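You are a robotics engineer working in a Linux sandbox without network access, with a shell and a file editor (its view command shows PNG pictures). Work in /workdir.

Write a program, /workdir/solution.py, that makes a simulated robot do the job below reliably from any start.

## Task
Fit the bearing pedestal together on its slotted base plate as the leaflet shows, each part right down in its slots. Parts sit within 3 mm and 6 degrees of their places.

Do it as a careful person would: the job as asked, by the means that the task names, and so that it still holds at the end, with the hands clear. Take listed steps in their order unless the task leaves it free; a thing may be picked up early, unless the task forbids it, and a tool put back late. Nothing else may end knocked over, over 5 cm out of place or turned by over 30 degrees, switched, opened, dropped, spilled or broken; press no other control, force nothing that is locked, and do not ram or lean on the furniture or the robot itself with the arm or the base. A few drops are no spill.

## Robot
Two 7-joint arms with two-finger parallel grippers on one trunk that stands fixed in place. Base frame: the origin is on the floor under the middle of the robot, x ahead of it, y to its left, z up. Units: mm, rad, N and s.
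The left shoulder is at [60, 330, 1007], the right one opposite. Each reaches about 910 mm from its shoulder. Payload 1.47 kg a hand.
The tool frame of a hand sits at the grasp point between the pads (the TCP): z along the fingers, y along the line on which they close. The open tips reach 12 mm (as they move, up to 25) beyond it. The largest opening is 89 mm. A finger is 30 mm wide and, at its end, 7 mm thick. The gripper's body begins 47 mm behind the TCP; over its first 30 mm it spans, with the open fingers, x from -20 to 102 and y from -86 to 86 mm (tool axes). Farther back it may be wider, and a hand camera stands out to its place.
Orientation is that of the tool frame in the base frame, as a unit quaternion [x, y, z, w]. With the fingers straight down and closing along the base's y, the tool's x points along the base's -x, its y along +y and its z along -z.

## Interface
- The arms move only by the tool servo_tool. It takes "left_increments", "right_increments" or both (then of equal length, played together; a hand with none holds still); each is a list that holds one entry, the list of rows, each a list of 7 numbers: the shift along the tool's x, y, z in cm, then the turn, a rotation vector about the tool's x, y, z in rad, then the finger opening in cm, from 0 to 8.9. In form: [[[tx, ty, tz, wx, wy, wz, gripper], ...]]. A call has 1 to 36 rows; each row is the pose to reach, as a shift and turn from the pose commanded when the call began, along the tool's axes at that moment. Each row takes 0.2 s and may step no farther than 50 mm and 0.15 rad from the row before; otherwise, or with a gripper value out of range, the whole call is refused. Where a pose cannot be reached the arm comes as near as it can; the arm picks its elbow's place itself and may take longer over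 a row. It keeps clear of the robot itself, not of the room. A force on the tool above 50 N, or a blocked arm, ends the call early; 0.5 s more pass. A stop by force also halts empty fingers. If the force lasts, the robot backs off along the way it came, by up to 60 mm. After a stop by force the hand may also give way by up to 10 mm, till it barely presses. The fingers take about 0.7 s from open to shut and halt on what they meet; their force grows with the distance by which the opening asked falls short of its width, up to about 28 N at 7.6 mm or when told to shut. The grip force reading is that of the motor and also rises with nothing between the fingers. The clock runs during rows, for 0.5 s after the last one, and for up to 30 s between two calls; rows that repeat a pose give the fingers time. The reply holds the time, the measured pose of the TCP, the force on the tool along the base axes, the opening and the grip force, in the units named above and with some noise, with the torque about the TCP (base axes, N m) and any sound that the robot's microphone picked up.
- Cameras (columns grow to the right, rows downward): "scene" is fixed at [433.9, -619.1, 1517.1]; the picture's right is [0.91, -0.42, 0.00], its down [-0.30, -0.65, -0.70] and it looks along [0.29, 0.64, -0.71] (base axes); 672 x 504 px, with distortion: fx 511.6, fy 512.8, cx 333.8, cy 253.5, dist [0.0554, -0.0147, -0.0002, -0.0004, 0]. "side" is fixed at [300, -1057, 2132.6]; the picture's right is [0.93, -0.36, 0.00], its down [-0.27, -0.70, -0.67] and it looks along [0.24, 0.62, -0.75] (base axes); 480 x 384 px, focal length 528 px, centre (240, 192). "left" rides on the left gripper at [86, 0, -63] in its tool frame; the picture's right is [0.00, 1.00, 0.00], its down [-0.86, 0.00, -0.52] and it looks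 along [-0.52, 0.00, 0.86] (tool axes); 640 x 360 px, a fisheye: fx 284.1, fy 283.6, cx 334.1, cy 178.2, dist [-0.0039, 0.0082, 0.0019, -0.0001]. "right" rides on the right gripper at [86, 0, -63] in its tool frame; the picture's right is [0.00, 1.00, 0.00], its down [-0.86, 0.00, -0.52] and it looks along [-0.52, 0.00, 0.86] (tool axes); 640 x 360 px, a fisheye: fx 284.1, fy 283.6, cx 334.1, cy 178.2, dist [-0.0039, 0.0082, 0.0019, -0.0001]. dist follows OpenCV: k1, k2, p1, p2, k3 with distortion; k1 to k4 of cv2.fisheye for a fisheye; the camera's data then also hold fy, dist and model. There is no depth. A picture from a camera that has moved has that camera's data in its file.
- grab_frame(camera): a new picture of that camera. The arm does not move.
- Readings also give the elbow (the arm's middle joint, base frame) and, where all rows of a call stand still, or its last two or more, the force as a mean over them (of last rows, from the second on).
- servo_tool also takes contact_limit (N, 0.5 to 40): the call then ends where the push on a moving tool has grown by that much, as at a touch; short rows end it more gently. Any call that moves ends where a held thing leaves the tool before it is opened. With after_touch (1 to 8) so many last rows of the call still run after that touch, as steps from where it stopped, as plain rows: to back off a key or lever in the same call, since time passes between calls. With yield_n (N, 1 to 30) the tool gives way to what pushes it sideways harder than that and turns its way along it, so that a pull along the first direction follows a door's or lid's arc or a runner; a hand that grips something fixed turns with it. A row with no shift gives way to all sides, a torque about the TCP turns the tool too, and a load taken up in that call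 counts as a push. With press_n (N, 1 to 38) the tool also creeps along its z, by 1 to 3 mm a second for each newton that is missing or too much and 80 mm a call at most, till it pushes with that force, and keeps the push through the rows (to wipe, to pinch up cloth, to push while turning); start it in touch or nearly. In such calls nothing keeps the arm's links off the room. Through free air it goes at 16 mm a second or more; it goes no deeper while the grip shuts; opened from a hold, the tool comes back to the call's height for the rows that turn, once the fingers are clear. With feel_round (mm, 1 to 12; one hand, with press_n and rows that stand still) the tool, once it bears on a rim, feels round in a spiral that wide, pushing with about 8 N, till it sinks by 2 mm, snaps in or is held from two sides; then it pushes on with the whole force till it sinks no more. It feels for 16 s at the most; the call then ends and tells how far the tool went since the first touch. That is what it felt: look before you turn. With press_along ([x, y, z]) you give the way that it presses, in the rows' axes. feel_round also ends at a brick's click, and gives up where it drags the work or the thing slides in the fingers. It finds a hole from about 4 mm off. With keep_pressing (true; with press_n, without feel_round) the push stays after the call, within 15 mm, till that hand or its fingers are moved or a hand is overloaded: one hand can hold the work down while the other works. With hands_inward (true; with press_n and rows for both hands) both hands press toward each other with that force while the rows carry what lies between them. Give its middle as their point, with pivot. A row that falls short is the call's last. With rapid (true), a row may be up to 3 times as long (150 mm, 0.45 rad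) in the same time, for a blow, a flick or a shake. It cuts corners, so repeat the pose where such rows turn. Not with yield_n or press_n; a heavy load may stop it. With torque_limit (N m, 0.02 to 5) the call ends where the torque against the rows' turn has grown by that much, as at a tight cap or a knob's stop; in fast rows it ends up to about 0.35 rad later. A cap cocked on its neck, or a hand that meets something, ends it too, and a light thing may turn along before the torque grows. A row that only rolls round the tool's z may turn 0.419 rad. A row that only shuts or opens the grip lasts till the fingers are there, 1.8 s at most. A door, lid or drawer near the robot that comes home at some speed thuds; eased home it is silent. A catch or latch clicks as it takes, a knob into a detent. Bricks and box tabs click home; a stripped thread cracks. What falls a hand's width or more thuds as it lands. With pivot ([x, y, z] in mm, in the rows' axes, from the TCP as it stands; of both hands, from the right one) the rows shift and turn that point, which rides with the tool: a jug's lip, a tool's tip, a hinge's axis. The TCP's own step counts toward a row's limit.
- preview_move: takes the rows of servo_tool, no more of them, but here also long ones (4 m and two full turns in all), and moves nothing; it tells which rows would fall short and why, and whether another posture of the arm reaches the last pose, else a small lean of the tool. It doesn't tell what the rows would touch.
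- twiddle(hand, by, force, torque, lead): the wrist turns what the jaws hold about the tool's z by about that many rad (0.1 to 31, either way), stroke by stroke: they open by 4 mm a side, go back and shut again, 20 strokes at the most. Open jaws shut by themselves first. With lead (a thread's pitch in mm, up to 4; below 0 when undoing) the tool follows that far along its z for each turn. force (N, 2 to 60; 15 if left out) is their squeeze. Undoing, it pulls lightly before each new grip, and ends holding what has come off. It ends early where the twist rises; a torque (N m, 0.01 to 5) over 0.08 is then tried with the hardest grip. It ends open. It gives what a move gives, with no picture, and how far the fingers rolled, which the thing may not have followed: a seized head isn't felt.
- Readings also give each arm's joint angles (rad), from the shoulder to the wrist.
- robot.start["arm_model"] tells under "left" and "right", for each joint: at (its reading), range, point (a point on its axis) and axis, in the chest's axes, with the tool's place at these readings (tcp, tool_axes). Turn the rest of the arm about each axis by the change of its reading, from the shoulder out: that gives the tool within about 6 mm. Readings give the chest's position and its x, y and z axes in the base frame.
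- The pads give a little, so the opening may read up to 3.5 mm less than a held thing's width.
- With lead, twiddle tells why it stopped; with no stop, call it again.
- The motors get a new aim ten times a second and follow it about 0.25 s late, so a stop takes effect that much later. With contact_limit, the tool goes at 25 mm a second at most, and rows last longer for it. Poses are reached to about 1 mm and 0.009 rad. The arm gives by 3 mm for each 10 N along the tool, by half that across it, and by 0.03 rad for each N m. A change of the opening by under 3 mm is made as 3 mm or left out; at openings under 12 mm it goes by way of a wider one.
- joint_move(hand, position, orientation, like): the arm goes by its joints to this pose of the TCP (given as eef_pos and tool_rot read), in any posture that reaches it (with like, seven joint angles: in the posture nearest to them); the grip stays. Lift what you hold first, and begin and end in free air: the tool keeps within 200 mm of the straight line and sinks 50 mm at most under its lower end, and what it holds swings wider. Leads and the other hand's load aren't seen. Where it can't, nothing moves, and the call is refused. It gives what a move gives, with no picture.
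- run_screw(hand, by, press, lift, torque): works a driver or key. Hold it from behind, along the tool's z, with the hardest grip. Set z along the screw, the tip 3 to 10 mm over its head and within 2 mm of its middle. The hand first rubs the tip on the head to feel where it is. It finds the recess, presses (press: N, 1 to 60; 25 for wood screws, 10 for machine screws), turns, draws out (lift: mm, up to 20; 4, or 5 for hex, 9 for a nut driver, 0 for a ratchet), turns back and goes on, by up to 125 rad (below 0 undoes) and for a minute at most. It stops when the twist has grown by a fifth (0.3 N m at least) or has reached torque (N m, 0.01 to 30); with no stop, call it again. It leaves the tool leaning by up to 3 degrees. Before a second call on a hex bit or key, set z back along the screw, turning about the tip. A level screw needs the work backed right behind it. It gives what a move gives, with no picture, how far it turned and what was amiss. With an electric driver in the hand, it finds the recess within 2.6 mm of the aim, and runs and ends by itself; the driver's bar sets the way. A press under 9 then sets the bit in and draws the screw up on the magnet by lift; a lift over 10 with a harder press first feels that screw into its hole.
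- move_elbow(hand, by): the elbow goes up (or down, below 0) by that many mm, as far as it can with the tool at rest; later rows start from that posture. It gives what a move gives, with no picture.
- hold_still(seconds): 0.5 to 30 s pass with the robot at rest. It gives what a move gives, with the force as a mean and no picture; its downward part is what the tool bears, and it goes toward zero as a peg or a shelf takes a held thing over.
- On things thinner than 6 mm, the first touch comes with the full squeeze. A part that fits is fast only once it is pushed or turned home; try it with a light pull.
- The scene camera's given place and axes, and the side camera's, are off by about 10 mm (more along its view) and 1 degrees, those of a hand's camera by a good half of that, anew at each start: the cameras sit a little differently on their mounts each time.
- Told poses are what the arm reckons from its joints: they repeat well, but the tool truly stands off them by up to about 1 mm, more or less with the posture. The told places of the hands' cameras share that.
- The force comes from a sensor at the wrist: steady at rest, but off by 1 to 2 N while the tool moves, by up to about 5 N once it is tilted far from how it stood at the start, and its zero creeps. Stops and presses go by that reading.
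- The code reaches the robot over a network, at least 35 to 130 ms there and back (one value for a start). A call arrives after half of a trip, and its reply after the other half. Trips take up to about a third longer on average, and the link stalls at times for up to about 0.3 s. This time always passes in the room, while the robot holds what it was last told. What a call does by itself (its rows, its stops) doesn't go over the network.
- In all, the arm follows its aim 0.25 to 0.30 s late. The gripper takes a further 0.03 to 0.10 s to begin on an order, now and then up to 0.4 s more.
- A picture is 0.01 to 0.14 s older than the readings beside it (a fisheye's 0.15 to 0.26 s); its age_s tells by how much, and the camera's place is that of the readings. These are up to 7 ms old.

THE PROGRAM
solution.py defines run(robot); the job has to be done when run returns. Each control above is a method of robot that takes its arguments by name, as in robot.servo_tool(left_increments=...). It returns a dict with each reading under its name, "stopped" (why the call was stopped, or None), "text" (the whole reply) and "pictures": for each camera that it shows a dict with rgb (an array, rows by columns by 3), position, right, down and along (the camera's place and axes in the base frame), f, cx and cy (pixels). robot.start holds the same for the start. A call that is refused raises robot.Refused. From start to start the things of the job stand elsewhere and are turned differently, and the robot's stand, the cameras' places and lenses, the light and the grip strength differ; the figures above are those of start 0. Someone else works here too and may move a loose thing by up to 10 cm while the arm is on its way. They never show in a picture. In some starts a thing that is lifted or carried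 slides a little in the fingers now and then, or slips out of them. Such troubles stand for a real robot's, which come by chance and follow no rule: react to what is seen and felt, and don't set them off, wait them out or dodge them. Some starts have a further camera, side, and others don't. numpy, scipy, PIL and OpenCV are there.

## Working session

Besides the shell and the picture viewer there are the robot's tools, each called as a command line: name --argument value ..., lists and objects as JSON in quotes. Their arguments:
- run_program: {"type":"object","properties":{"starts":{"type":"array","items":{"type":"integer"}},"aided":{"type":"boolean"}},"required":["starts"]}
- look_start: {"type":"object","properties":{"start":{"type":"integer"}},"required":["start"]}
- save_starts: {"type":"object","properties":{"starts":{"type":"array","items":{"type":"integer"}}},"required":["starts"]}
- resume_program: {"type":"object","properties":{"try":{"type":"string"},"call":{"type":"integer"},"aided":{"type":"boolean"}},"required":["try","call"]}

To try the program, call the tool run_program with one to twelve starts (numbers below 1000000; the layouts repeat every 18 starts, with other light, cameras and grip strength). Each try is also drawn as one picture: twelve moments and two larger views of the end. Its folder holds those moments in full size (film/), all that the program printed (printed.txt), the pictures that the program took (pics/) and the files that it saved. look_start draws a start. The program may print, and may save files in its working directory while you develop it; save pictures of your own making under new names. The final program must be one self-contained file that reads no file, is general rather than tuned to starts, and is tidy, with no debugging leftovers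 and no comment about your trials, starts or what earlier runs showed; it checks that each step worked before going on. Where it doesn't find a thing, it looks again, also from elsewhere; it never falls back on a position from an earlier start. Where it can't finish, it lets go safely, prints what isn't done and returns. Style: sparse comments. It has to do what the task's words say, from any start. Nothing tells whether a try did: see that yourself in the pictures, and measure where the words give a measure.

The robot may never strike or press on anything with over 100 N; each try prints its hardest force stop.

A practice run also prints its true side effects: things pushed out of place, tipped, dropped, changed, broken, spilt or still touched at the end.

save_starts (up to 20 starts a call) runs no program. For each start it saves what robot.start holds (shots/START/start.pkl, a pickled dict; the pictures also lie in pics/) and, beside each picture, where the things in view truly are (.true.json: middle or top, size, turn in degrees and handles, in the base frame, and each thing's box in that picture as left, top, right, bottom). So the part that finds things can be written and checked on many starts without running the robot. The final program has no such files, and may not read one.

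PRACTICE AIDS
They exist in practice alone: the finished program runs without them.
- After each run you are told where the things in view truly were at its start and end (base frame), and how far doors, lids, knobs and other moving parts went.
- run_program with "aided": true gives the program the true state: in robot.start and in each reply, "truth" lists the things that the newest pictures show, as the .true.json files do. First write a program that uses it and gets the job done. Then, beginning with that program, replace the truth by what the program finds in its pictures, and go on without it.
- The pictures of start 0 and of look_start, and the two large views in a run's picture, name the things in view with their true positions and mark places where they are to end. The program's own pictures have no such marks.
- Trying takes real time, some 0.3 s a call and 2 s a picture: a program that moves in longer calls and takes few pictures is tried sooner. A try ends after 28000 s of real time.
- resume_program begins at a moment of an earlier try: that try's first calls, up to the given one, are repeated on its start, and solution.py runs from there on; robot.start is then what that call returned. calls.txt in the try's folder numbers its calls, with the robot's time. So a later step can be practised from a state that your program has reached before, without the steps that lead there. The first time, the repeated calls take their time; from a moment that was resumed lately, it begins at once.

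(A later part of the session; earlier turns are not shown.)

```bash
cd /workdir; cat src/f_plan.py
```

```text
# ---------------------------------------------------------------- planning

HOVER, APART, GRIPPER_GAP = 62.0, 140.0, 3.5
Move = collections.namedtuple("Move", "hand part grasp goal cost")
Nudge = collections.namedtuple("Nudge", "cost tool lead presses")


class Planner:
    def __init__(self, scene, hands):
        self.scene, self.hands, self.failures = scene, hands, collections.Counter()

    def clearance(self, part, pose, grasp, carrier=None):
        """The least room that the gripper has as it takes or leaves the part at this pose."""
        others = [t for t in self.scene.known(part, carrier or part) if t.holder not in self.hands]
        least = np.inf
        for opening, rise in ((grasp.width, 0), *((grasp.opening, rise) for rise in (0, 8, 20, 40, 70))):
            points, margins = gripper(opening)
            points = apply(backed(pose @ grasp.pose, rise), points)
            least = min(least, (self.scene.gap(points, others) - margins).min())
            if least < 0 or part.shape.distance(apply(inv(pose), points[margins > 1])).min() < 3:
                return -1.0
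        return least

    def stretch(self, hand, poses):
        """A cost that grows as the poses near the end of the arm's reach, and is infinite under the table's top."""
        room = np.minimum(hand.chain.room(poses), hand.chain.room(poses + frame(HOVER * Z, np.zeros((3, 3)))) + 6)
        lowest = poses[..., 2, 3] + (poses[..., 2, :3] @ gripper(26)[0][::12].T).min(-1)
        possible = (room > 3) & (lowest > self.scene.table - 8) & (poses[..., 2, 2] < -0.2)
        return np.where(possible, (np.maximum(0, 35 - room) / 25) ** 2, np.inf)

    def effort(self, hand, part, pose, grasp, carrier=None):
        room, tool = self.clearance(part, pose, grasp, carrier), pose @ grasp.pose
        return np.inf if room < 0 else 0.3 * max(0.0, 3 - room) + hand.chain.solve([tool, backed(tool, 25)])[1].max()

    def price(self, grasp):
        return grasp.cost + 2 * self.failures[id(grasp)]

    def choose(self, parts, goals, grasps, goal_costs=0.0, carrier=None):
        """The best way for one hand to bring one of these parts to one of these poses, if there is any."""
        goals, poses = np.array(goals), np.array([g.pose for g in grasps])
        ways, costs = [], []
        for part, hand in itertools.product(parts, self.hands):
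            if part.holder is hand and hand.uses(grasps):
                options = [(hand.hold, 0.0)]
            elif part.holder in self.hands or hand.load:
                continue
            else:
                options = zip(grasps, self.stretch(hand, part.pose @ poses))
            for grasp, stretch in options:
                if np.isfinite(stretch):
                    ways.append((hand, part, grasp))
                    costs.append(self.price(grasp) + stretch + goal_costs + self.stretch(hand, goals @ grasp.pose))
        costs = np.reshape(costs, (len(ways), len(goals)))

        @functools.cache
        def taking(i):
            hand, part, grasp = ways[i]
            return 0.0 if part.holder is hand else self.effort(hand, part, part.pose, grasp)

        best, least, tried = None, np.inf, 0
        for i, k in zip(*np.unravel_index(np.argsort(costs, None), costs.shape)):
            if costs[i, k] >= least or tried > (400 if best is None else 40):
                break
            if costs[i, k] + taking(i) < least:
                tried += 1
                hand, part, grasp = ways[i]
                total = costs[i, k] + taking(i) + self.effort(hand, part, goals[k], grasp, carrier)
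                if total < least:
                    best, least = Move(hand, part, grasp, goals[k], total), total
        return best

    def options(self, part, poses, grasps, pose_costs=0.0):
        """For each hand, its better ways to hold the part at one of these poses."""
        poses, moves = np.array(poses), []
        for hand in self.hands:
            costs = np.array([self.price(g) + pose_costs + self.stretch(hand, poses @ g.pose) for g in grasps])
            found = []
            for i in np.argsort(costs.min(1)):
                for k in np.argsort(costs[i])[:4]:
                    if len(found) < 80 and np.isfinite(costs[i, k]):
                        cost = costs[i, k] + self.effort(hand, part, poses[k], grasps[i])
                        if np.isfinite(cost):
                            found.append(Move(hand, part, grasps[i], poses[k], cost))
                            break
            moves += found
        return sorted(moves, key=lambda m: m.cost)

    def relay(self, part, goals, grasps, goal_costs=0.0):
        """Moves that pass the part from hand to hand till one of these grasps sets it down at one of these poses."""
        every, lasts = part.kind.all_grasps, self.options(part, goals, grasps, goal_costs)
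        held = part.holder in self.hands
        firsts = [Move(part.holder, part, part.holder.hold, None, 0.0)] if held else self.options(part, [part.pose], every)
        chains = [(a, c) for a in firsts for c in lasts if a.hand is not c.hand]
        for hand in self.hands:
            middles = [Move(hand.other, part, g, None, self.price(g) + 3) for g in every if g.cost < 5 and g.width < 10]
            chains += itertools.product([m for m in firsts if m.hand is hand][:5], middles, [m for m in lasts if m.hand is hand][:8])
        gaps, best, least = {}, None, np.inf
        for chain in sorted(chains, key=lambda c: sum(m.cost for m in c)):
            cost, pairs = sum(m.cost for m in chain), list(itertools.pairwise(chain))
            if cost >= least:
                break
            for a, b in pairs:
                key = id(a.grasp), id(b.grasp)
                if cost < least and key not in gaps:
                    gaps[key] = self.between_grippers(a.grasp, b.grasp)
                cost += 0.3 * max(0, 10 - gaps[key]) if cost < least and gaps[key] > GRIPPER_GAP else np.inf
            if cost < least and all(self.meeting(a.hand, a.grasp, b.grasp) is not None for a, b in pairs):
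                best, least = chain, cost
        return best

    def route(self, parts, goals, grasps, goal_costs=0.0, passing=True):
        move = self.choose(parts, goals, grasps, goal_costs)
        if move or not passing:
            return move and [move]
        return next(filter(None, (self.relay(part, goals, grasps, goal_costs) for part in parts)), None)

    def spots(self, part, reserved):
        """Poses at which the part can wait on the table, and how little each suits."""
        scene = self.scene
        vacancy = scene.vacancy([(t.shape, t.pose) for t in scene.known(part) if t.holder not in self.hands] + reserved)
        places = GRID[::8, ::8].reshape(-1, 2)
        far = np.min([np.linalg.norm(places - hand.chain.points[0, :2], axis=1) for hand in self.hands], 0)
        sides = [np.eye(4)] if part.kind in (TOPS, BOSSES) else [UPRIGHT, inv(UPRIGHT)]
        rests = [(flat(0, 0, 0, yaw) @ side, 0.0) for yaw in np.radians(np.arange(0, 360, 30)) for side in sides]
        if part.kind is BOSSES and part.pose[2, 2] < 0.5:
            rests += [(flat(0, 0, 0, yaw) @ LYING @ turn, 4 + np.cos(yaw))
                      for yaw in np.radians(np.arange(90, 271, 45)) for turn in BOSSES.turns]
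        poses, costs = [], []
        for rest, extra in rests:
            points = apply(rest, part.shape.points)
            outline = places[:, None] + points[::1 + len(points) // 50, :2]
            gap, inside = vacancy(outline).min(1), scene.on_table(outline).min(1)
            cost = (np.maximum(0, 45 - gap) / 12 + np.maximum(0, 45 - inside) / 20 + np.maximum(0, far - 620) / 25
                    + np.linalg.norm(places - part.pose[:2, 3], axis=1) / 300 + extra)
            cost[(gap < 14) | (inside < 8) | (far > 690)] = np.inf
            for i in np.argsort(cost)[:6]:
                if np.isfinite(cost[i]):
                    poses.append(shifted(rest, [*places[i], scene.table - points[:, 2].min()]))
                    costs.append(cost[i])
        return poses, np.array(costs)

    def slides(self, part, others):
        """Straight ways for a loose part toward freer ground within reach: cost, bearing and length."""
        scene, points, centre = self.scene, apply(part.pose, part.shape.points), apply(part.pose, part.shape.middle)
        relief = scene.relief([(t.shape, t.pose) for t in others])
        vacancy = {level: cv2.distanceTransform(np.uint8(relief < level + 3), cv2.DIST_L2, 5) * CELL for level in (0, 8, 18)}
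        nearest = min((scene.base, scene.large, scene.small), key=lambda t: t.shape.distance(apply(inv(t.pose), centre)))
        slides = []
        for bearing in heading(nearest.pose) + np.radians(np.arange(0, 360, 15)):
            path = np.arange(0, 225, 5)[:, None] * rot(Z, bearing)[:, 0]
            gaps = scene.gap(points[::2] + path[:, None] + 2 * Z, others).min(1)
            blocked = np.cumsum(np.clip(min(gaps[0], 0) - gaps, 0, 2))
            for i in (7, 10, 14, 19, 25, 33, 44):
                end, middle = (points + path[i])[:, :2], (centre + path[i])[:2]
                level = min(vacancy, key=lambda level: abs(level - relief[tuple(cells(middle))]))
                cramped = np.maximum(0, 22 - vacancy[level][tuple(cells(end).T)])
                far = min(np.linalg.norm(middle - hand.chain.points[0, :2]) for hand in self.hands)
                if scene.on_table(middle) > 40:
                    slides.append((cramped.mean() / 2 + cramped.max() / 8 + max(0, far - 660) / 12 + blocked[i] / 2 + i / 16 / self.failures[part]
                                   + max(0, 70 - scene.on_table(middle)) / 15, bearing, 5 * i))
        return slides

    def presses(self, part):
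        """Poses of the shut fingers on the face of a plate that lies flat on the table."""
        points, skin = apply(part.pose, part.shape.points), gripper(0)[0]
        if part.kind is BOSSES or points[:, 2].max() > self.scene.table + 2 * part.shape.half.min() + 3:
            return
        for azimuth, lean, offset in itertools.product(range(0, 360, 30), (0, 15, 30, 45), (0, 0.35, -0.35)):
            R = pointing(*np.radians([azimuth, lean]))
            tip = skin[skin @ R[2] < (skin @ R[2]).min() + 0.1].mean(0)
            face = apply(part.pose, part.shape.middle + offset * part.shape.half * X) + part.shape.half.min() * Z
            yield Nudge(lean / 30 + 3 * abs(offset), frame(face - R @ tip, R), 0.0, True)

    def pushes(self, part, bearing):
        """Poses of the shut fingers just behind a part that is to go this way."""
        axes = flat(*apply(part.pose, part.shape.middle)[:2], 0, bearing)
        ahead, side, height = apply(inv(axes) @ part.pose, part.shape.points).T
        levels = np.arange(max(height.min(), self.scene.table) + 1.8, height.max() - 2, 8)
        for azimuth, lean, level in itertools.product(np.radians(range(0, 360, 30)), (0, 15, 30), levels):
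            R = pointing(azimuth, np.radians(lean))
            skin = gripper(0)[0] @ R.T
            rise = level - skin[:, 2].min()
            foot = skin[skin[:, 2] + rise < height.max() + 1]
            offsets = np.arange(-26, 27, 2)
            outside = np.maximum(foot[:, 1].min() + offsets[:, None] - side, side - foot[:, 1].max() - offsets[:, None])
            met = np.where((outside < -1) & (height > level + 2), ahead, np.inf)
            for offset, beside, row in zip(offsets, outside, met):
                if np.isfinite(row.min()):
                    touching, start = side[row < row.min() + 4], ahead[beside < 2].min() - 3
                    cost = (max(touching.min(), -touching.max(), 0) / 6 + abs(offset) / 20 + lean / 30
                            + (level - levels[0]) / 25 + 0.5 * np.cos(azimuth) ** 2 + 0.7 * abs(np.sin(2 * azimuth)))
                    yield Nudge(0.3 + cost, axes @ frame((start - foot[:, 0].max(), offset, rise), R), row.min() - start, False)

    def nudge(self, part):
        """A hand, where its shut fingers begin, and their stroke, for a loose part that can't be gripped as it lies."""
        scene, others = self.scene, [t for t in self.scene.known(part) if t.holder not in self.hands]
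        skin, margins = gripper(0)
        self.failures[part] += 1
        rng, spread = np.random.default_rng(self.failures[part]), 0.8 * (self.failures[part] - 1)

        def free(poses, step):
            points = skin[::step] @ poses[:, :3, :3].transpose(0, 2, 1) + poses[:, None, :3, 3]
            return (scene.gap(points, others) - margins[::step]).min(1) > 0.2

        @functools.cache
        def starts(bearing):
            nudges = sorted([*self.presses(part), *self.pushes(part, bearing)], key=lambda n: n.cost)
            poses = np.array([n.tool for n in nudges]).reshape(-1, 4, 4)
            usable = np.isfinite([self.stretch(hand, poses) for hand in self.hands]).any(0)
            usable[usable] = free(poses[usable], 23)
            return list(itertools.compress(nudges, usable))

        best, least = None, np.inf
        slides = sorted((cost + spread * rng.random(), *rest) for cost, *rest in self.slides(part, others))
        for cost, bearing, length in slides[:70]:
            way = rot(Z, bearing)[:, 0]
            for nudge in starts(bearing)[:150] if cost < least else ():
                if cost + nudge.cost >= least:
                    break
                stroke = way * (length + nudge.lead)
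                poses = np.array([shifted(nudge.tool, s * stroke) for s in np.linspace(0, 1, 2 + length // 8)]
                                 + [shifted(nudge.tool, s * stroke + z * Z) for s in (0, 1) for z in (15, 35)])
                if free(poses, 23).all() and free(poses, 1).all():
                    for hand in self.hands:
                        total = cost + nudge.cost + self.stretch(hand, poses).max()
                        if not hand.load and total < least and hand.chain.solve(poses[::3])[1].max() < 3:
                            best, least = (hand, nudge, stroke), total
        return best

    def needs(self, holder):
        """The plain tool poses at which the remaining work on this holder is done, each with its hand."""
        scene, needs = self.scene, []
        for kind in KINDS[:-1]:
            parts = [t for t in scene.waiting(kind) if t in scene.known() and holder in (scene.base, t.holder)]
            if parts:
                picks = np.array([levelled(t.pose) @ kind.plain for t in parts])
                hand = max(self.hands, key=lambda h: h.chain.room(picks).min())
                poses = [holder.pose @ p @ kind.plain for p in scene.open_places(kind)] if holder is scene.base else picks
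                needs += [(hand, backed(pose, 25)) for pose in poses]
        return needs

    def room(self, holder, shifts):
        moved = np.zeros((len(shifts), 4, 4))
        moved[:, :3, 3] = shifts
        return np.min([hand.chain.room(pose + moved) for hand, pose in self.needs(holder)] + [np.full(len(shifts), 16)], 0)

    def shift(self, holder):
        """The slide that brings the work on this holder within reach, and how far it nudges the plate rest."""
        scene, now = self.scene, self.room(holder, [np.zeros(3)])[0]
        best, least = (np.zeros(3), 0.0), -8 * now - 45
        if now > 5:
            return best
        shifts = np.array([(x, y, 0.0) for x in range(-220, 61, 5) for y in range(-200, 201, 5)])
        length = np.linalg.norm(shifts, axis=1)
        costs = length - 8 * self.room(holder, shifts)
        walls = scene.vacancy([(t.shape, t.pose) for t in scene.known(holder, scene.rest) if t.kind is None])
        rest = scene.vacancy([(t.shape, t.pose) for t in scene.known() if t is scene.rest])
        rim = apply(holder.pose, holder.shape.points)[:, :2]
        for i in np.argsort(costs):
            if costs[i] >= least:
                break
            path = rim + np.linspace(0, 1, 2 + int(length[i] / 4))[:, None, None] * shifts[i, :2]
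            if (scene.on_table(path[-1]).min() < -60 or scene.on_table(path[-1].mean(0)) < 70
                    or (walls(path) < np.minimum(walls(rim) - CELL, 9)).any()):
                continue
            nudge = length[i] * np.maximum.accumulate((rest(path) < CELL).any(1)).mean()
            if nudge < 36 and costs[i] + 3 * nudge < least:
                best, least = (shifts[i], nudge), costs[i] + 3 * nudge
        return best

    def swept(self, holder, shift):
        return [(holder.shape, shifted(holder.pose, s * shift)) for s in np.linspace(0, 1, 2 + int(np.linalg.norm(shift) / 15))]

    def between_grippers(self, one, other):
        """The room between two grippers on one part, as the second comes and the first goes."""
        least = np.inf
        for a, b in ((one, other), (other, one)):
            still = cKDTree(apply(a.pose, gripper(a.width)[0]))
            for opening, back in ((b.width, 0), (b.opening, 0), (b.opening, 15), (b.opening, 40)):
                points, margins = gripper(opening)
                points = apply(b.pose @ frame(-back * Z), points)
                least = min(least, (still.query(points, distance_upper_bound=30)[0] - margins).min())
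                if least < GRIPPER_GAP:
                    return least
        return least

    def meeting(self, giver, given, taken):
        """A pose of the part over the table at which both hands can hold it."""
        across = unit(taken.pose[:3, 2] - given.pose[:3, 2]) * giver.side
        first = unit(np.cross(across, [0.3, 0.5, 0.8]))
        level = np.array([first, across, np.cross(first, across)])
        centre = (given.pose[:3, 3] + taken.pose[:3, 3]) / 2
        poses = np.array([frame((x, 0, z), rot(X, roll) @ rot(Y, pitch) @ level) @ frame(-centre)
                          for x in (600, 660) for z in (960, 1010) for roll in (0, 0.3, -0.3)
                          for pitch in np.radians(np.arange(0, 360, 20))])
        cost = poses[:, 2, 3] / 100
        for hand, grasp in ((giver, given), (giver.other, taken)):
            for tools in (poses @ grasp.pose, frame(APART * hand.side * Y) @ poses @ grasp.pose @ frame(-HOVER * Z)):
                skins = gripper(40)[0][::8] @ tools[:, :3, :3].transpose(0, 2, 1) + tools[:, None, :3, 3]
                cost = cost + hand.chain.solve(tools)[1] + np.maximum(0, tools[:, 2, 2] + 0.5)
                cost[(skins[..., 2].min(1) < TRAVEL) | (skins[..., 0].max(1) > 780)] = np.inf
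        return poses[cost.argmin()] if np.isfinite(cost.min()) else None
```

```bash
cd /workdir; cat src/g_job.py
```

```text
# ---------------------------------------------------------------- the job

OVERVIEW = [((620, 400), 370, -22, 72), ((780, 300), 330, 0, 65), ((600, 60), 370, 10, 72), ((600, 250), 340, 180, 80)]
CLOSER = [((500, 520), 300, -70, 75), ((760, 480), 280, -10, 55), ((780, 130), 280, 20, 55), ((520, 130), 300, -70, 75)]


class Job:
    def __init__(self, robot):
        self.robot, self.reply, self.scene = robot, robot.start, Scene()
        self.hands = [Hand(self, name) for name in HANDS]
        self.planner = Planner(self.scene, self.hands)
        self.active = None
        self.slid = {}

    def call(self, control, **arguments):
        try:
            self.reply = getattr(self.robot, control)(**arguments)
        except self.robot.Refused as refusal:
            raise Refusal(f"{control} was refused: {refusal}") from None
        for hand in self.hands:
            part = hand.load
            if part and hand.opening < 0.45 * hand.grasp.width:
                part.put(None)
                for each in self.hands:
                    each.aim = each.pose
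                raise Trouble(f"a {part.name} slipped out of the fingers")
        return self.reply["stopped"]

    def make_way(self, hand):
        if self.active is not hand:
            self.active = hand.other
            self.active.retire()
            self.active = hand

    def note(self, *words):
        pass

    # ------------------------------------------------------------ seeing

    def pictures(self, hand, places):
        views = []
        for (x, y), distance, azimuth, elevation in places if hand.load is None else ():
            target = np.array([x, y * hand.side, self.scene.table + 10])
            hand.travel(viewpoint(target, distance, np.radians(azimuth * hand.side), elevation), 89)
            views.append(hand.look())
        return views

    def go_round(self, centre, directions=((-120, 80), (-40, 55), (40, 55), (120, 80)), hand=None):
        """Views of this point from about these directions: azimuths from the arm's own, and elevations."""
        hand = hand or min((h for h in self.hands if not h.load), key=lambda h: np.linalg.norm(h.chain.points[0] - centre))
        bearing = np.arctan2(*(centre - hand.chain.points[0])[1::-1])
        options = list(itertools.product((0, 20, -20, 40, -40), (0, 10, -10, 20, -20), (250, 290)))
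        views = []
        for azimuth, elevation in directions:
            poses = np.array([viewpoint(centre, d, bearing + np.radians(azimuth + a), elevation + e) for a, e, d in options])
            skins = np.array([apply(pose, gripper(89)[0][::10]) for pose in poses])
            cost = hand.chain.solve(poses)[1] + np.abs(options) @ [0.01, 0.03, 0.005]
            cost[(skins[..., 0].max(1) > centre[0] + 150) | (skins[..., 2].min(1) < CLEAR + 15)] = np.inf
            if np.isfinite(cost.min()):
                hand.travel(poses[cost.argmin()], 89)
                views.append(hand.look())
        return views

    def calibrate(self, hand, overview):
        """Finds how the hand's camera is mounted, from views of the base plate from all sides; returns these."""
        def spot(view, pose):
            start = search(BASE, pose, [view], [15, 15, 12, 0, 0, 0.06], cell=3)[0]
            return fit(BASE, start, [view], [20, 20, 20, 0.05, 0.05, 0.05], reaches=(7, 4, 2.5, 1.5))

        def misses(z):
            rows = [untwist(inv(base @ twist(z[6:])) @ v.pose @ twist(z[:6]) @ inv(v.pose) @ f.pose) for v, f in sightings]
            return np.r_[np.ravel(rows * np.repeat([1, 150], 3)), z[:6] * np.repeat([0.03, 15], 3), 0.3 * z[8]]

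        fits = []
        for view in overview:
            chart = Chart([view], self.scene.table)
            guesses = chart.match(BASE.prisms[0].loops, 8, chart.level(8)[Chart.STEEL], np.radians(np.arange(0, 180, 2.5)), 2)
            fits += [spot(view, pose) for pose in guesses]
        rough = max(fits, key=lambda f: f.merit, default=Fit(None))
        if rough.share < 0.45:
            return None
        base = flat(*rough.pose[:2, 3], self.scene.table + 8, heading(rough.pose))
        views = self.go_round(base[:3, 3], ((-135, 85), (-45, 45), (45, 50), (135, 80)), hand)
        sightings = [(view, f) for view in views if (f := spot(view, base)).share > 0.45]
        if len(sightings) < 3:
            return None
        result = least_squares(misses, np.zeros(12))
        if result.fun.std() > 0.8:
            return None
        hand.mount = hand.mount @ twist(result.x[:6])
        return views

    def survey(self):
        views = []
        for hand in self.hands:
            for places in (OVERVIEW, OVERVIEW, CLOSER):
                overview = self.pictures(hand, places)
                around_base = self.calibrate(hand, overview)
                if around_base:
                    views += overview + around_base
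                    break
            else:
                raise Trouble("the base plate was not found")
        self.scene.outline = Chart(views, self.scene.table).outline()
        self.review(views)

    def further_views(self):
        """More and more views, for as long as something is missing."""
        yield []
        for holder in (self.scene.base, None, self.scene.large, self.scene.small):
            if holder is None:
                yield [v for hand in self.hands[::-1] for v in self.pictures(hand, CLOSER)]
            elif holder.at is not None:
                yield self.go_round(holder.at[:3, 3])

    def review(self, views=None):
        """Looks over the whole table, and finds what is not where it was."""
        scene = self.scene
        views = views or [v for hand in self.hands for v in self.pictures(hand, OVERVIEW)]
        for thing in scene.things:
            if thing.holder is None and thing.at is not None:
                seen = scene.settle(thing, thing.at, scene.best_views(views, thing.at, 3), 6)
                if seen.count > 50:
                    thing.put(seen.pose if seen.share > thing.least_share else None)
        for more in self.further_views():
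            views += more
            chart = Chart(views, scene.table)
            for thing in scene.things:
                if thing.at is None and thing.kind is None:
                    self.seek(thing, chart)
                for part in scene.parts(thing) if thing.at is not None else ():
                    if not scene.confirm(part, scene.best_views(views, thing.pose, 4)):
                        part.put(None)
            for part in scene.things:
                if part.at is None and part.kind:
                    self.seek(part, chart)
            missing = [t for t in scene.things if t.at is None and t not in (scene.rest, scene.leaflet)]
            if not missing:
                return
        raise Trouble(f"a {missing[0].name} was not found")

    def seek(self, thing, chart):
        """Finds the thing on the chart, with a closer look where that leaves a doubt."""
        scene, looked = self.scene, []
        for seen in scene.candidates(thing, chart):
            centre = apply(seen.pose, thing.shape.middle)
            if thing.kind is None:
                if seen.share > 0.45 and seen.count > 50:
                    return scene.adopt(thing, seen.pose)
            elif seen.sure and thing.kind in (TOPS, BOSSES):
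                return scene.adopt(thing, seen.pose)
            elif len(looked) < 2 and all(np.linalg.norm(centre - other) > 50 for other in looked):
                looked.append(centre)
                if self.look_closer(thing, seen.pose):
                    return

    def look_closer(self, part, pose):
        """Looks for the part at about this pose from all sides; tells whether it is there."""
        scene, views = self.scene, self.go_round(apply(pose, part.shape.middle))
        for thing in scene.known():
            if thing in (scene.base, scene.large, scene.small) and np.linalg.norm((thing.pose - pose)[:3, 3]) < 220:
                seen = scene.settle(thing, thing.pose, views, 4)
                if seen.share > 0.55 and seen.count > 200:
                    thing.put(seen.pose)
        fits = scene.candidates(part, Chart(views, scene.table), pose)
        if fits and fits[0].share > part.least_share and fits[0].count > 40:
            scene.adopt(part, fits[0].pose)
        return part.at is not None

    def locate(self, thing, view, span=6):
        for wider in (0, 4):
            seen = self.scene.settle(thing, shifted(thing.pose, wider / 2 * Z), [view], span + wider)
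            if seen.share > thing.least_share + 0.03 and seen.count > 30:
                return thing.put(seen.pose)
        raise Trouble(f"the {thing.name} is not where it was")

    def check_load(self, hand, *views):
        """Measures how the part sits in the fingers; tells whether it has slid in them."""
        part = hand.load
        held, others = Group([(part.shape, part.at)]), [*self.scene.around(part), (fingers(hand.grasp.width), hand.pose)]
        edge_on = all(view.sees_edge_on(part.shape, part.pose) for view in views)
        slack = EDGE_ON_SLACK if edge_on else [1, 0.5, 1, 0.01, 0.02, 0.005]
        seen, slid = fit(held, hand.pose, views, slack, others), Fit(hand.pose)
        if not edge_on and seen.share < 0.72:
            down = -9 * unit(hand.pose[2, :3] * [1, 0, 1]) @ hand.pose[:3, :3].T
            start = search(held, shifted(hand.pose, down), views, [15, 0, 18, 0, 0.45, 0], others, 1.8)[0]
            slid = fit(held, start, views, slack, others)
        self.note("held", seen.share, seen.count, untwist(inv(hand.pose) @ seen.pose), slid.share, slid.count, untwist(inv(hand.pose) @ slid.pose))
        seen = slid if slid.beats(seen) else seen
        if seen.share > 0.5:
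            part.put(seen.pose @ part.at, hand)
        return seen.share > 0.5 and apart(seen.pose, hand.pose) > 2

    # ------------------------------------------------------------ handling

    def close_on(self, move):
        """From HOVER away, brings the fingers round the part and shuts them."""
        hand, grasp = move.hand, move.grasp
        tool = move.part.pose @ grasp.pose
        hand.slide(shifted(tool, (HOVER - 4) * unit((hand.aim - tool)[:3, 3])))
        hand.push(tool, 5, step=6)
        if apart(hand.aim, tool) < 3:
            hand.grip(0)
            if abs(hand.opening - grasp.width + 0.7) < 2.5:
                return
            hand.grip(grasp.opening)
        self.planner.failures[id(grasp)] += 1
        hand.slide(shifted(tool, HOVER * unit((backed(tool, 1) - tool)[:3, 3]) if move.part.holder not in self.hands else -HOVER * tool[:3, 2]))
        raise Trouble(f"the fingers did not get a {move.part.name}")

    def take_hold(self, move):
        """Shuts the fingers on the part; tells whether it did, or found the part elsewhere than planned."""
        hand, part = move.hand, move.part
        planned = part.pose @ move.grasp.pose
        hand.travel(backed(planned, HOVER), move.grasp.opening)
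        view = hand.look()
        self.locate(part.holder or part, view)
        if part.holder and not self.scene.confirm(part, [view]):
            raise Trouble(f"a {part.name} is not where it was")
        if apart(planned, part.pose @ move.grasp.pose) > 6:
            return False
        self.close_on(move)
        return True

    def attach(self, move):
        off = untwist(inv(move.hand.pose) @ move.part.pose @ move.grasp.pose) * [1, 0, 1, 0, 1, 0]
        move.part.at, move.part.holder, move.hand.grasp = twist(off) @ inv(move.grasp.pose), move.hand, move.grasp

    @contextlib.contextmanager
    def together(self, giver, grasp):
        """Holds the load out over the table, with the other hand HOVER away from this grasp and looking at it."""
        taker, meeting = giver.other, self.planner.meeting(giver, giver.hold, grasp)
        if meeting is None:
            raise Trouble(f"the hands can't meet with a {giver.load.name}")
        poses = {giver: meeting @ giver.hold.pose, taker: meeting @ grasp.pose @ frame(-HOVER * Z)}
        self.make_way(giver)
        self.active = None
        for hand, pose in poses.items():
            pose = shifted(pose, APART * hand.side * Y)
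            hand.jump(pose, hand.chain.solve(pose)[0][0])
        try:
            giver.slide(poses[giver])
            taker.slide(poses[taker], opening=grasp.opening)
            yield self.check_load(giver, giver.look(), taker.look())
        finally:
            for hand in poses:
                hand.slide(shifted(hand.aim, APART * hand.side * Y))

    def examine(self, hand):
        """Shows the face of the plate in this hand to the other one; tells whether it has slid."""
        look = viewpoint(hand.load.shape.middle - 10 * Z, 190, QUARTER, -10) @ frame(HOVER * Z)
        with self.together(hand, Grasp(look, 89, 89, 0)) as slid:
            return slid

    def hand_over(self, move):
        giver = move.hand.other
        with self.together(giver, move.grasp):
            self.close_on(move)
            self.attach(move)
            giver.grip(giver.grasp.opening)
            giver.slide(giver.aim @ frame(-HOVER * Z), step=15)
            self.check_load(move.hand, giver.look(), move.hand.look())

    def fetch(self, moves):
        """Brings the part into the hand of the last move; tells whether it did."""
        hand, part = moves[0].hand, moves[0].part
        if part.holder is not hand:
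            if not self.take_hold(moves[0]):
                return False
            self.attach(moves[0])
            hand.slide(shifted(hand.aim, 14 * Z), step=4)
            hand.rise()
        for move in moves[1:]:
            self.hand_over(move)
        return True

    def let_go(self, hand, pose, holder=None):
        hand.load.put(pose, holder)
        hand.grip(hand.grasp.opening)
        hand.slide(shifted(hand.aim, 12 * Z), shifted(hand.aim, HOVER * Z), step=12)

    def seat(self, hand, place):
        """Puts the part that the hand holds down into its slots."""
        part, kind, base = hand.load, hand.load.kind, self.scene.base

        def tool(rise, aside=0):
            return levelled(base.pose @ place) @ frame((aside, 0, rise)) @ inv(part.at)

        def height():
            return (inv(base.pose @ place) @ part.pose)[2, 3]

        def line_up(pose):
            for _ in range(3):
                planned = pose()
                hand.travel(planned)
                view = hand.look()
                self.check_load(hand, view)
                self.locate(base, view)
                if apart(planned, pose()) < 4:
                    return
                if np.isinf(self.planner.effort(hand, part, base.pose @ place, hand.hold)):
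                    break
            raise Trouble(f"a {part.name} can't be lined up with its place")

        line_up(lambda: hand.raised(tool(0, kind.aside), CLEAR))
        for _ in range(2):
            line_up(lambda: tool(kind.entry + 6, kind.aside))
            hand.slide(tool(kind.entry + 3), step=2)
            for _ in range(4):
                hand.slide(shifted(hand.aim, -(height() + 2) * Z), step=2, contact_limit=3)
                touch = height()
                self.note("touch", (inv(base.pose @ place) @ part.pose)[:3, 3], hand.read("wrist_force"))
                if touch < 3.5:
                    break
                hand.feel()
                self.note("felt", (inv(base.pose @ place) @ part.pose)[:3, 3], self.reply["stopped"])
                if not 2 < height() < touch - 1.5:
                    break
            borne = hand.push(shifted(hand.aim, -(height() + 12) * Z), 6)
            self.note("pressed", borne, (inv(base.pose @ place) @ part.pose)[:3, 3], hand.read("wrist_force"))
            home = -3.5 < height() < 3
            if borne and (home or kind not in (TOPS, BOSSES) and height() < 24 and hand.caught()):
                self.let_go(hand, base.pose @ place, base)
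                view = hand.look()
                self.locate(base, view)
                if not home or not self.scene.confirm(part, [view]):
                    self.inspect()
                return
            hand.slide(shifted(hand.aim, (kind.entry + 6 - height()) * Z), step=4)
        raise Trouble(f"a {part.name} does not go into its place")

    def park(self, part, reserved=()):
        """Sets the part down on a free spot of the table, within easy reach."""
        spots, costs = self.planner.spots(part, [(BASE, self.scene.base.pose), *reserved])
        moves = spots and self.planner.route([part], spots, part.kind.all_grasps, costs)
        if not moves:
            if part.holder is None:
                return self.nudge(part)
            self.put_down(part.holder)
            raise Trouble(f"a {part.name} had to be put down as it was held")
        if self.fetch(moves):
            hand, goal = moves[-1].hand, moves[-1].goal
            hand.travel(shifted(goal, 25 * Z) @ inv(part.at))
            self.check_load(hand, hand.look())
            hand.slide(shifted(goal, 22 * Z) @ inv(part.at))
            hand.push(shifted(hand.aim, -32 * Z), 2)
            self.note("parked", (part.pose - goal)[:3, 3])
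            if part.pose[2, 3] - goal[2, 3] > 15:
                raise Trouble(f"a {part.name} did not come down on the table")
            self.let_go(hand, shifted(goal, (part.pose - goal)[:3, 3] * [1, 1, 0]))

    def nudge(self, part):
        """Slides a part that can't be gripped where it lies, with the shut fingers on it or behind it."""
        way = self.planner.nudge(part)
        if way is None:
            raise Trouble(f"there is no way to get at a {part.name}")
        hand, nudge, stroke = way
        hand.travel(shifted(nudge.tool, 30 * Z), 0)
        met = hand.push(shifted(nudge.tool, -10 * nudge.presses * Z), 2)
        if nudge.presses and met:
            path = [shifted(hand.aim, stroke * s) for s in np.linspace(0, 1, 26)]
            hand.follow([hand.aim] * 8 + path + path[-1:], press_n=13, press_along=(-hand.aim[2, :3]).tolist())
        elif not nudge.presses:
            hand.slide(shifted(hand.aim, stroke), step=2, contact_limit=6)
        moved = (hand.aim - nudge.tool)[:3, 3] * [1, 1, 0] - nudge.lead * unit(stroke)
        self.note("nudged", met, moved, (hand.pose - nudge.tool)[:3, 3], hand.read("wrist_force"))
        hand.slide(shifted(hand.aim, 12 * Z - 2 * unit(stroke)), shifted(hand.aim, HOVER * Z), step=12)
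        pose, part.at = shifted(part.pose, moved), None
        if not self.look_closer(part, pose):
            raise Trouble(f"a {part.name} is not where it was slid")

    def drag(self, holder, shift):
        """Slides a board or the base plate over the table by a part that stands in it."""
        moves = [self.planner.choose([part], [shifted(part.pose, shift)], DRAGGING, carrier=holder)
                 for part in self.scene.parts(holder) if part.kind not in (TOPS, BOSSES)]
        moves = sorted(filter(None, moves), key=lambda m: (m.part.kind is not WEBS, np.linalg.norm(m.part.at[:2, 3])))
        if not moves:
            raise Trouble(f"there is no way to slide the {holder.name}")
        move, hand = moves[0], moves[0].hand
        if self.take_hold(move):
            before, held = holder.pose, inv(hand.pose) @ holder.pose
            goal = shifted(hand.pose, shift)
            hand.slide(shifted(hand.aim, -4 * Z))
            for _ in range(2):
                hand.slide(shifted(hand.aim, (goal - hand.pose)[:3, 3] * [1, 1, 0]), step=4, contact_limit=25)
            self.note("dragged", hand.read("wrist_force"), hand.read("moment"), (hand.pose - hand.aim)[:3, 3])
            hand.slide(frame(hand.pose[:3, 3], hand.aim[:3, :3]))
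            hand.push(shifted(hand.aim, -12 * Z), 6)
            holder.put(levelled(shifted(hand.pose @ held, (before - hand.pose @ held)[2, 3] * Z)))
            self.slid[holder] = self.slid.get(holder, 0) + (holder.pose - before)[:3, 3]
            hand.grip(move.grasp.opening)
            hand.slide(shifted(hand.aim, 12 * Z), shifted(hand.aim, HOVER * Z), step=12)
            self.locate(holder, hand.look(), 12)

    # ------------------------------------------------------------ the order of the work

    def prepare(self):
        """Does one thing that has to be done before the next part goes in; tells whether there was any."""
        scene, planner = self.scene, self.planner
        slides = {holder: planner.shift(holder) for holder in (scene.large, scene.small, scene.base)}
        for board in (scene.large, scene.small):
            way_back = -self.slid.get(board, np.zeros(3))
            if np.linalg.norm(way_back) > 30 and planner.room(board, way_back[None])[0] > 5:
                slides[board] = way_back, 0.0
        slides = {holder: slide for holder, slide in slides.items() if slide[0].any()}
        reserved = [area for holder, (shift, _) in slides.items() for area in planner.swept(holder, shift)]
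        if any(nudge for _, nudge in slides.values()):
            reserved += planner.swept(scene.rest, sum(nudge * unit(shift) for shift, nudge in slides.values()))
        racked = [(t.shape, t.pose) for t in scene.things if t.holder in (scene.large, scene.small)]
        vacancy = scene.vacancy([(BASE, scene.base.pose), *racked, *reserved])
        for part in sorted(scene.loose(), key=lambda t: t is scene.top):
            if vacancy(apply(part.pose, part.shape.points)[:, :2]).min() < 10:
                self.park(part, reserved)
                return True
        for holder, (shift, nudge) in slides.items():
            if scene.parts(holder):
                self.drag(holder, shift)
                if nudge:
                    self.review()
                return True
        return False

    def advance(self, kind):
        """Does the next thing toward fitting a part of this kind."""
        scene, planner = self.scene, self.planner
        held = [hand.load for hand in self.hands if hand.load]
        if held and held[0].kind is not kind:
            return self.park(held[0])
        parts = held or [t for t in scene.loose() if t.kind is kind and kind not in (TOPS, BOSSES)]
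        if not parts and self.prepare():
            return
        parts = parts or scene.waiting(kind)
        goals = [scene.base.pose @ place @ turn for place in scene.open_places(kind) for turn in kind.turns]
        moves = planner.route(parts, goals, kind.grasps, passing=kind not in (TOPS, BOSSES))
        if not moves:
            if parts[0].holder in (scene.large, scene.small):
                raise Trouble(f"there is no way to bring a {kind.name} to its place")
            return self.park(parts[0])
        place = inv(scene.base.pose) @ moves[-1].goal
        if self.fetch(moves):
            self.seat(moves[-1].hand, place)

    def inspect(self):
        """Looks at the pedestal from several sides."""
        scene = self.scene
        views = self.go_round(scene.base.pose[:3, 3] + 30 * Z, ((-135, 65), (-50, 45), (50, 45), (135, 65)))
        scene.base.put(scene.settle(scene.base, scene.base.pose, views, 6).pose)
        for part in scene.parts(scene.base):
            self.note("inspect", part.name, np.array([agreement(part.shape, shifted(part.pose, z * Z), views, scene.around(part)).share for z in (0, 3, 6)]))
            proud = scene.proud(part, views)
            if proud is not None or not scene.confirm(part, views):
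                part.put(proud)
                raise Trouble(f"a {part.name} does not stand in its place")

    def undone(self):
        return [kind for kind in KINDS if self.scene.open_places(kind)]

    def take_stock(self):
        """After a trouble: a plate in hand may have slid, or else things on the table may have moved."""
        holding = [hand for hand in self.hands if hand.load and hand.grasp.width < 10]
        if not any(map(self.examine, holding)):
            self.review()

    def assemble(self):
        spent, doubt = collections.Counter(), False
        while True:
            fitted, trouble = len(self.scene.parts(self.scene.base)), None
            try:
                if doubt:
                    self.take_stock()
                if not self.undone():
                    return self.inspect()
                self.advance(self.undone()[0])
            except Trouble as caught:
                trouble = caught
            doubt = trouble is not None
            spent[fitted] += 1 + doubt
            if spent[fitted] > 30:
                raise trouble or Trouble("the work makes no headway")
            if doubt:
                print(f"{trouble}; looking again")

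    def put_down(self, hand):
        """Lays the hand's load, as it is held, on the freest part of the table within its reach."""
        scene, places = self.scene, GRID[::8, ::8].reshape(-1, 2)
        room = np.minimum(scene.vacancy(scene.around(hand.load))(places), scene.on_table(places))
        room[np.linalg.norm(places - hand.chain.points[0, :2], axis=1) > 600] = 0
        hand.travel(hand.raised(frame((*places[room.argmax()], 0), hand.aim[:3, :3]), scene.table + 20))
        hand.push(shifted(hand.aim, -30 * Z), 2)
        self.let_go(hand, None)

    def finish(self):
        for hand in self.hands:
            if hand.load:
                self.put_down(hand)
        for hand in self.hands:
            hand.retire()


def run(robot):
    job = Job(robot)
    try:
        job.survey()
        job.assemble()
    except Trouble as trouble:
        print(f"Not finished: {trouble}. Still to fit: {', '.join(kind.name for kind in job.undone()) or 'nothing'}.")
    try:
        job.finish()
    except Trouble as trouble:
        print(f"The hands are not clear: {trouble}.")
```

```bash
cd /workdir; cat dev/patch.py dev/d1.py dev/d0.py dev/ed.py mk.sh
```

```text
# ---- development only
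import pickle, time, traceback
np.set_printoptions(suppress=True, linewidth=200, precision=2)
_log = open('log.txt', 'w'); _n = [0]; _views = open('views.pkl', 'wb')
def _fmt(w):
    if isinstance(w, np.ndarray) and w.shape == (6,): return str(w * [1, 1, 1, 57.3, 57.3, 57.3])
    if isinstance(w, np.ndarray) and w.shape == (4, 4): return f"{w[:3,3].round(1)} yaw {np.degrees(heading(w)):.1f} up {np.degrees(w[2,:2]).round(1)}"
    return f'{w:.2f}' if isinstance(w, float) else str(w)
def _say(*w): print(f'[{_n[0]}]', *map(_fmt, w), file=_log, flush=True)
Job.note = lambda s, *w: _say('   ', *w)
_call = Job.call
_t0 = time.time()
def call(s, c, **k):
    _n[0] += 1
    if time.time() - _t0 > 5400 or _n[0] > 1800: raise RuntimeError('dev guard')
    try: return _call(s, c, **k)
    finally:
        if s.reply['stopped'] and ('contact_limit' not in k and 'feel_round' not in k or 'touch' not in s.reply['stopped'] and 'sank' not in s.reply['stopped'] and 'as was asked' not in s.reply['stopped']) or 'eard' in s.reply['text'] or 'sound' in s.reply['text']: _say('  !!', c, s.reply['stopped'], [l for l in s.reply['text'].split('\n') if 'eard' in l or 'sound' in l])
Job.call = call
_look = Hand.look
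def look(h):
    v = _look(h); _n[0] += 1; v.n = _n[0]
    pickle.dump((v.n, h.name, {**v.picture, 'rgb': None}, h.read('eef_pos'), h.opening, h.mount, [(t.at, t.holder and t.holder.name) for t in h.job.scene.things], [x.pose for x in h.job.hands], h.job.scene.outline, _truth[0]), _views); _views.flush()
    return v
Hand.look = look
def _wrap(cls, name, before=None, after=None):
    f = getattr(cls, name)
    def g(s, *a, **k):
        if before: _say(name, *before(s, *a, **k))
        try: r = f(s, *a, **k)
        except Trouble as e:
            if not hasattr(e, 'told'): e.told = 1; _say('TROUBLE', e)
            raise
        if after: _say(name, '->', *after(s, r, *a, **k))
        return r
    setattr(cls, name, g)
_wrap(Job, 'take_hold', lambda s, m: (m.hand.name, m.part.name, m.part.pose, 'grasp', m.grasp.pose[:3, 3], m.grasp.pose[:3, 2], m.grasp.width, m.grasp.cost, 'goal', m.goal), lambda s, r, m: (r, m.hand.opening, untwist(inv(m.hand.pose) @ m.part.pose @ m.grasp.pose), m.hand.read('wrist_force')))
_wrap(Job, 'seat', lambda s, h, p: (h.name, h.load.name, p))
_wrap(Job, 'hand_over', lambda s, m: (m.hand.name, m.grasp.pose[:3, 3], m.grasp.pose[:3, 2], m.grasp.width), lambda s, r, m: (m.hand.opening, m.hand.read('wrist_force')))
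_wrap(Job, 'seek', lambda s, t, c: (t.name, len(c.views)), lambda s, r, t, c: (t.at, t.holder and t.holder.name))
_wrap(Scene, 'candidates', None, lambda s, r, t, c, h=None: [x for f in r[:4] for x in (' |', f.share, f.count, apply(f.pose, t.shape.middle).round())])
_wrap(Job, 'inspect')
_wrap(Job, 'examine', lambda s, h: (h.name,))
_wrap(Planner, 'nudge', None, lambda s, r, p: (r[0].name, r[1].presses, r[1].tool, r[1].lead, r[2]) if r else (None,))
_wrap(Job, 'look_closer', None, lambda s, r, p, T: (p.name, p.at))
_wrap(Job, 'park', lambda s, p, r=(): (p.name,))
_wrap(Job, 'drag', lambda s, h, d: (h.name, d, h.pose), lambda s, r, h, d: (h.pose,))
_wrap(Job, 'calibrate', None, lambda s, r, h, o: (h.name, r and len(r), untwist(inv(NOMINAL_MOUNT) @ h.mount)))
_wrap(Job, 'review', None, lambda s, r, v=None: [x for t in s.scene.things if t.holder is None for x in ('\n     ', t.name, t.at)])
_wrap(Job, 'advance')
_wrap(Job, 'take_stock')
_settle = Scene.settle
def settle(s, t, p, V, span):
    f = _settle(s, t, p, V, span)
    if len(V) == 1 and V[0].n == _n[0] and t.at is not None: _say('    locate', t.name, f.share, f.count, untwist(inv(p) @ f.pose))
    return f
Scene.settle = settle
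_truth = [None]
class _Proxy:
    def __init__(s, r): s._r = r
    def __getattr__(s, n): return getattr(s._r, n)
    def grab_frame(s, **k):
        r = s._r.grab_frame(**k); _truth[0] = r.get('truth'); return r
_run = run
def run(robot):
    t0 = time.time()
    try: _run(_Proxy(robot))
    except Exception: traceback.print_exc(); traceback.print_exc(file=_log)
    finally: _say('real', time.time() - t0, 'cpu', time.process_time(), 'MB', __import__('resource').getrusage(0).ru_maxrss >> 10)

def _resume(run_name, n):
    """for resume_program: the believed state at the last look up to call n"""
    global run
    def run(robot):
        job = Job(robot); f = open(f'/workdir/runs/{run_name}/views.pkl', 'rb'); recs = []
        while True:
            try: recs.append(pickle.load(f))
            except EOFError: break
        for r in recs: job.hands[r[1] == 'right'].mount = r[5]
        r = [r for r in recs if r[0] <= n][-1]; S = job.scene; S.outline = r[8]; _n[0] = n
        by = {t.name: t for t in S.things[:6]}
        for t, (at, holder) in zip(S.things, r[6]): t.at, t.holder = (at, by.get(holder)) if holder not in HANDS else (None, None)
        try:
            _hook(job)
            job.assemble()
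        except Trouble as e: print('Not finished', e)
        except Exception: traceback.print_exc(); traceback.print_exc(file=_log)
        job.finish()
def _hook(job): job.review()
exec(open('/workdir/dev/lay.py').read()); exec(open('/workdir/src/g_job.py').read())
import os
class R: Refused=ValueError
def replay(run):
    """job + the views of a run, each with the believed state at that time"""
    k=int(run.split('start')[1]); r=R(); r.start=pickle.load(open(f'/workdir/shots/{k%18}/start.pkl','rb')); j=Job(r); V=[]
    pics=sorted(p for p in glob.glob(f'/workdir/runs/{run}/pics/*.png') if not os.path.basename(p).startswith('000'))
    f=open(f'/workdir/runs/{run}/views.pkl','rb'); recs=[]
    while True:
        try: recs.append(pickle.load(f))
        except EOFError: break
    pics=[p for p in pics]; P={}
    for p in pics:
        m=json.load(open(p[:-4]+'.json')); P.setdefault(tuple(np.round(m['position'],1)),[]).append(p)
    for rec in recs:
        n,name,pic,tcp,op,mount,things,poses,outline=rec[:9]
        c=P[tuple(np.round(pic['position'],1))]; path=c.pop(0) if len(c)>1 else c[0]
        pic['rgb']=cv2.imread(path)[...,::-1].copy(); h=j.hands[name=='right']; h.mount=mount
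        v=View(pic,tcp,op,h); v.n,v.name,v.things,v.poses,v.outline,v.path=n,name,things,poses,outline,path; v.truth=rec[9] if len(rec)>9 else None; V.append(v)
    return j,V
def restore(j,v):
    S=j.scene; S.outline=v.outline; by={t.name:t for t in S.things[:6]}|{h.name:h for h in j.hands}
    j.reply=dict(j.reply)
    for h,T in zip(j.hands,v.poses): j.reply[h.name+'_eef_pos']=T[:3,3]; j.reply[h.name+'_tool_rot']=Rotation.from_matrix(T[:3,:3]).as_quat()
    for t,(at,holder) in zip(S.things,v.things): t.at,t.holder=at,by[holder] if holder else None
    return S
import pickle,glob,json,time,sys
for f in('a_geom','b_parts','c_view','d_scene','e_hand','f_plan'): exec(open(f'/workdir/src/{f}.py').read())
class H:
    def __init__(s,x=np.zeros(6)): s.mount=NOMINAL_MOUNT@twist(x)
def loadviews(path,hands):
    st,log=pickle.load(open(path,'rb')); V=[]; last=st
    for n,k,r in log:
        if 'left_eef_pos' in r: last=r
        if n=='grab_frame' and k['camera'] in hands:
            h=k['camera']; v=View(r['pictures'][h],last[h+'_eef_pos'],last[h+'_grip_width'],hands[h]); v.name=h; v.r=last; v.truth=r.get('truth'); V.append(v)
    return st,V
def save(n,im): cv2.imwrite('/workdir/pics/'+n+'.png',np.ascontiguousarray(im[...,::-1]))
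def draw(v,items,s=2,others=None,crop=None):
    im=cv2.resize(np.asarray(v.picture['rgb']),None,fx=s,fy=s,interpolation=cv2.INTER_CUBIC); allp=[]
    for k,(sh,T) in enumerate(items):
        P,uv,n=v.trace(sh,T,[o for o in (others if others is not None else items) if o[1] is not T])
        if not len(P): continue
        off,c=v.crossings(uv,n,1.5); ok=np.abs(off).min(1)<.7; allp.append(uv)
        for p,o in zip(uv,ok): cv2.circle(im,tuple(int(x) for x in ((p+.5)*s-.5)*8),8,(0,255,0) if o else (255,0,0),-1,cv2.LINE_AA,3)
    if crop and allp:
        c=(np.vstack(allp).min(0)+np.vstack(allp).max(0))/2*s
        im=cv2.getRectSubPix(im,crop,(float(int(c[0])),float(int(c[1]))))
    return im
def tile(ims,cols):
    ims=list(ims)
    while len(ims)%cols: ims.append(ims[0]*0)
    return np.vstack([np.hstack(ims[i:i+cols]) for i in range(0,len(ims),cols)])
def show(T): return f"{T[:3,3].round(2)} yaw {np.degrees(heading(T)):.2f} up {np.degrees(T[2,:2]).round(2)}"
def ortho(v,T,w,h,s=4):
    U,W=np.meshgrid((np.arange(int(w*s))+.5)/s-w/2,h/2-(np.arange(int(h*s))+.5)/s)
    uv=v.project(apply(T,np.stack([U,W,0*U],-1))).astype(np.float32)
    return cv2.remap(np.asarray(v.picture['rgb']),uv[...,0],uv[...,1],cv2.INTER_CUBIC)
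np.set_printoptions(suppress=True,linewidth=160)
def survey(k,hands=None):
    hands=hands or {h:H() for h in HANDS}
    out,truth=pickle.load(open(glob.glob(f'/workdir/runs/00[78]_start{k}/views.pkl')[0],'rb'))
    V=[]
    for tag,h,p,tcp,op,q in out:
        v=View(p,tcp,op,hands[h]); v.tag,v.name=tag,h; V.append(v)
    return V,truth,hands
def sub(path, old, new, count=1):
    path='/workdir/'+path
    s=open(path).read(); assert s.count(old)>=1, (path, old); assert count!=1 or s.count(old)==1, (path, old, s.count(old)); open(path,'w').write(s.replace(old,new))
def between(path, start, end, new):
    path='/workdir/'+path
    s=open(path).read(); assert s.count(start)==1,(start,s.count(start)); i=s.index(start); k=s.index(end,i+1) if end else len(s); open(path,'w').write(s[:i]+new+s[k:])
A,B,C,D,E,F,G=(f'src/{n}.py' for n in ('a_geom','b_parts','c_view','d_scene','e_hand','f_plan','g_job'))
#!/bin/sh
cd /workdir; cat src/a_geom.py src/b_parts.py src/c_view.py src/d_scene.py src/e_hand.py src/f_plan.py src/g_job.py $1 > solution.py; python -m pyflakes solution.py 2>/dev/null; python -c "import ast;ast.parse(open('solution.py').read())"; wc -l solution.py
```

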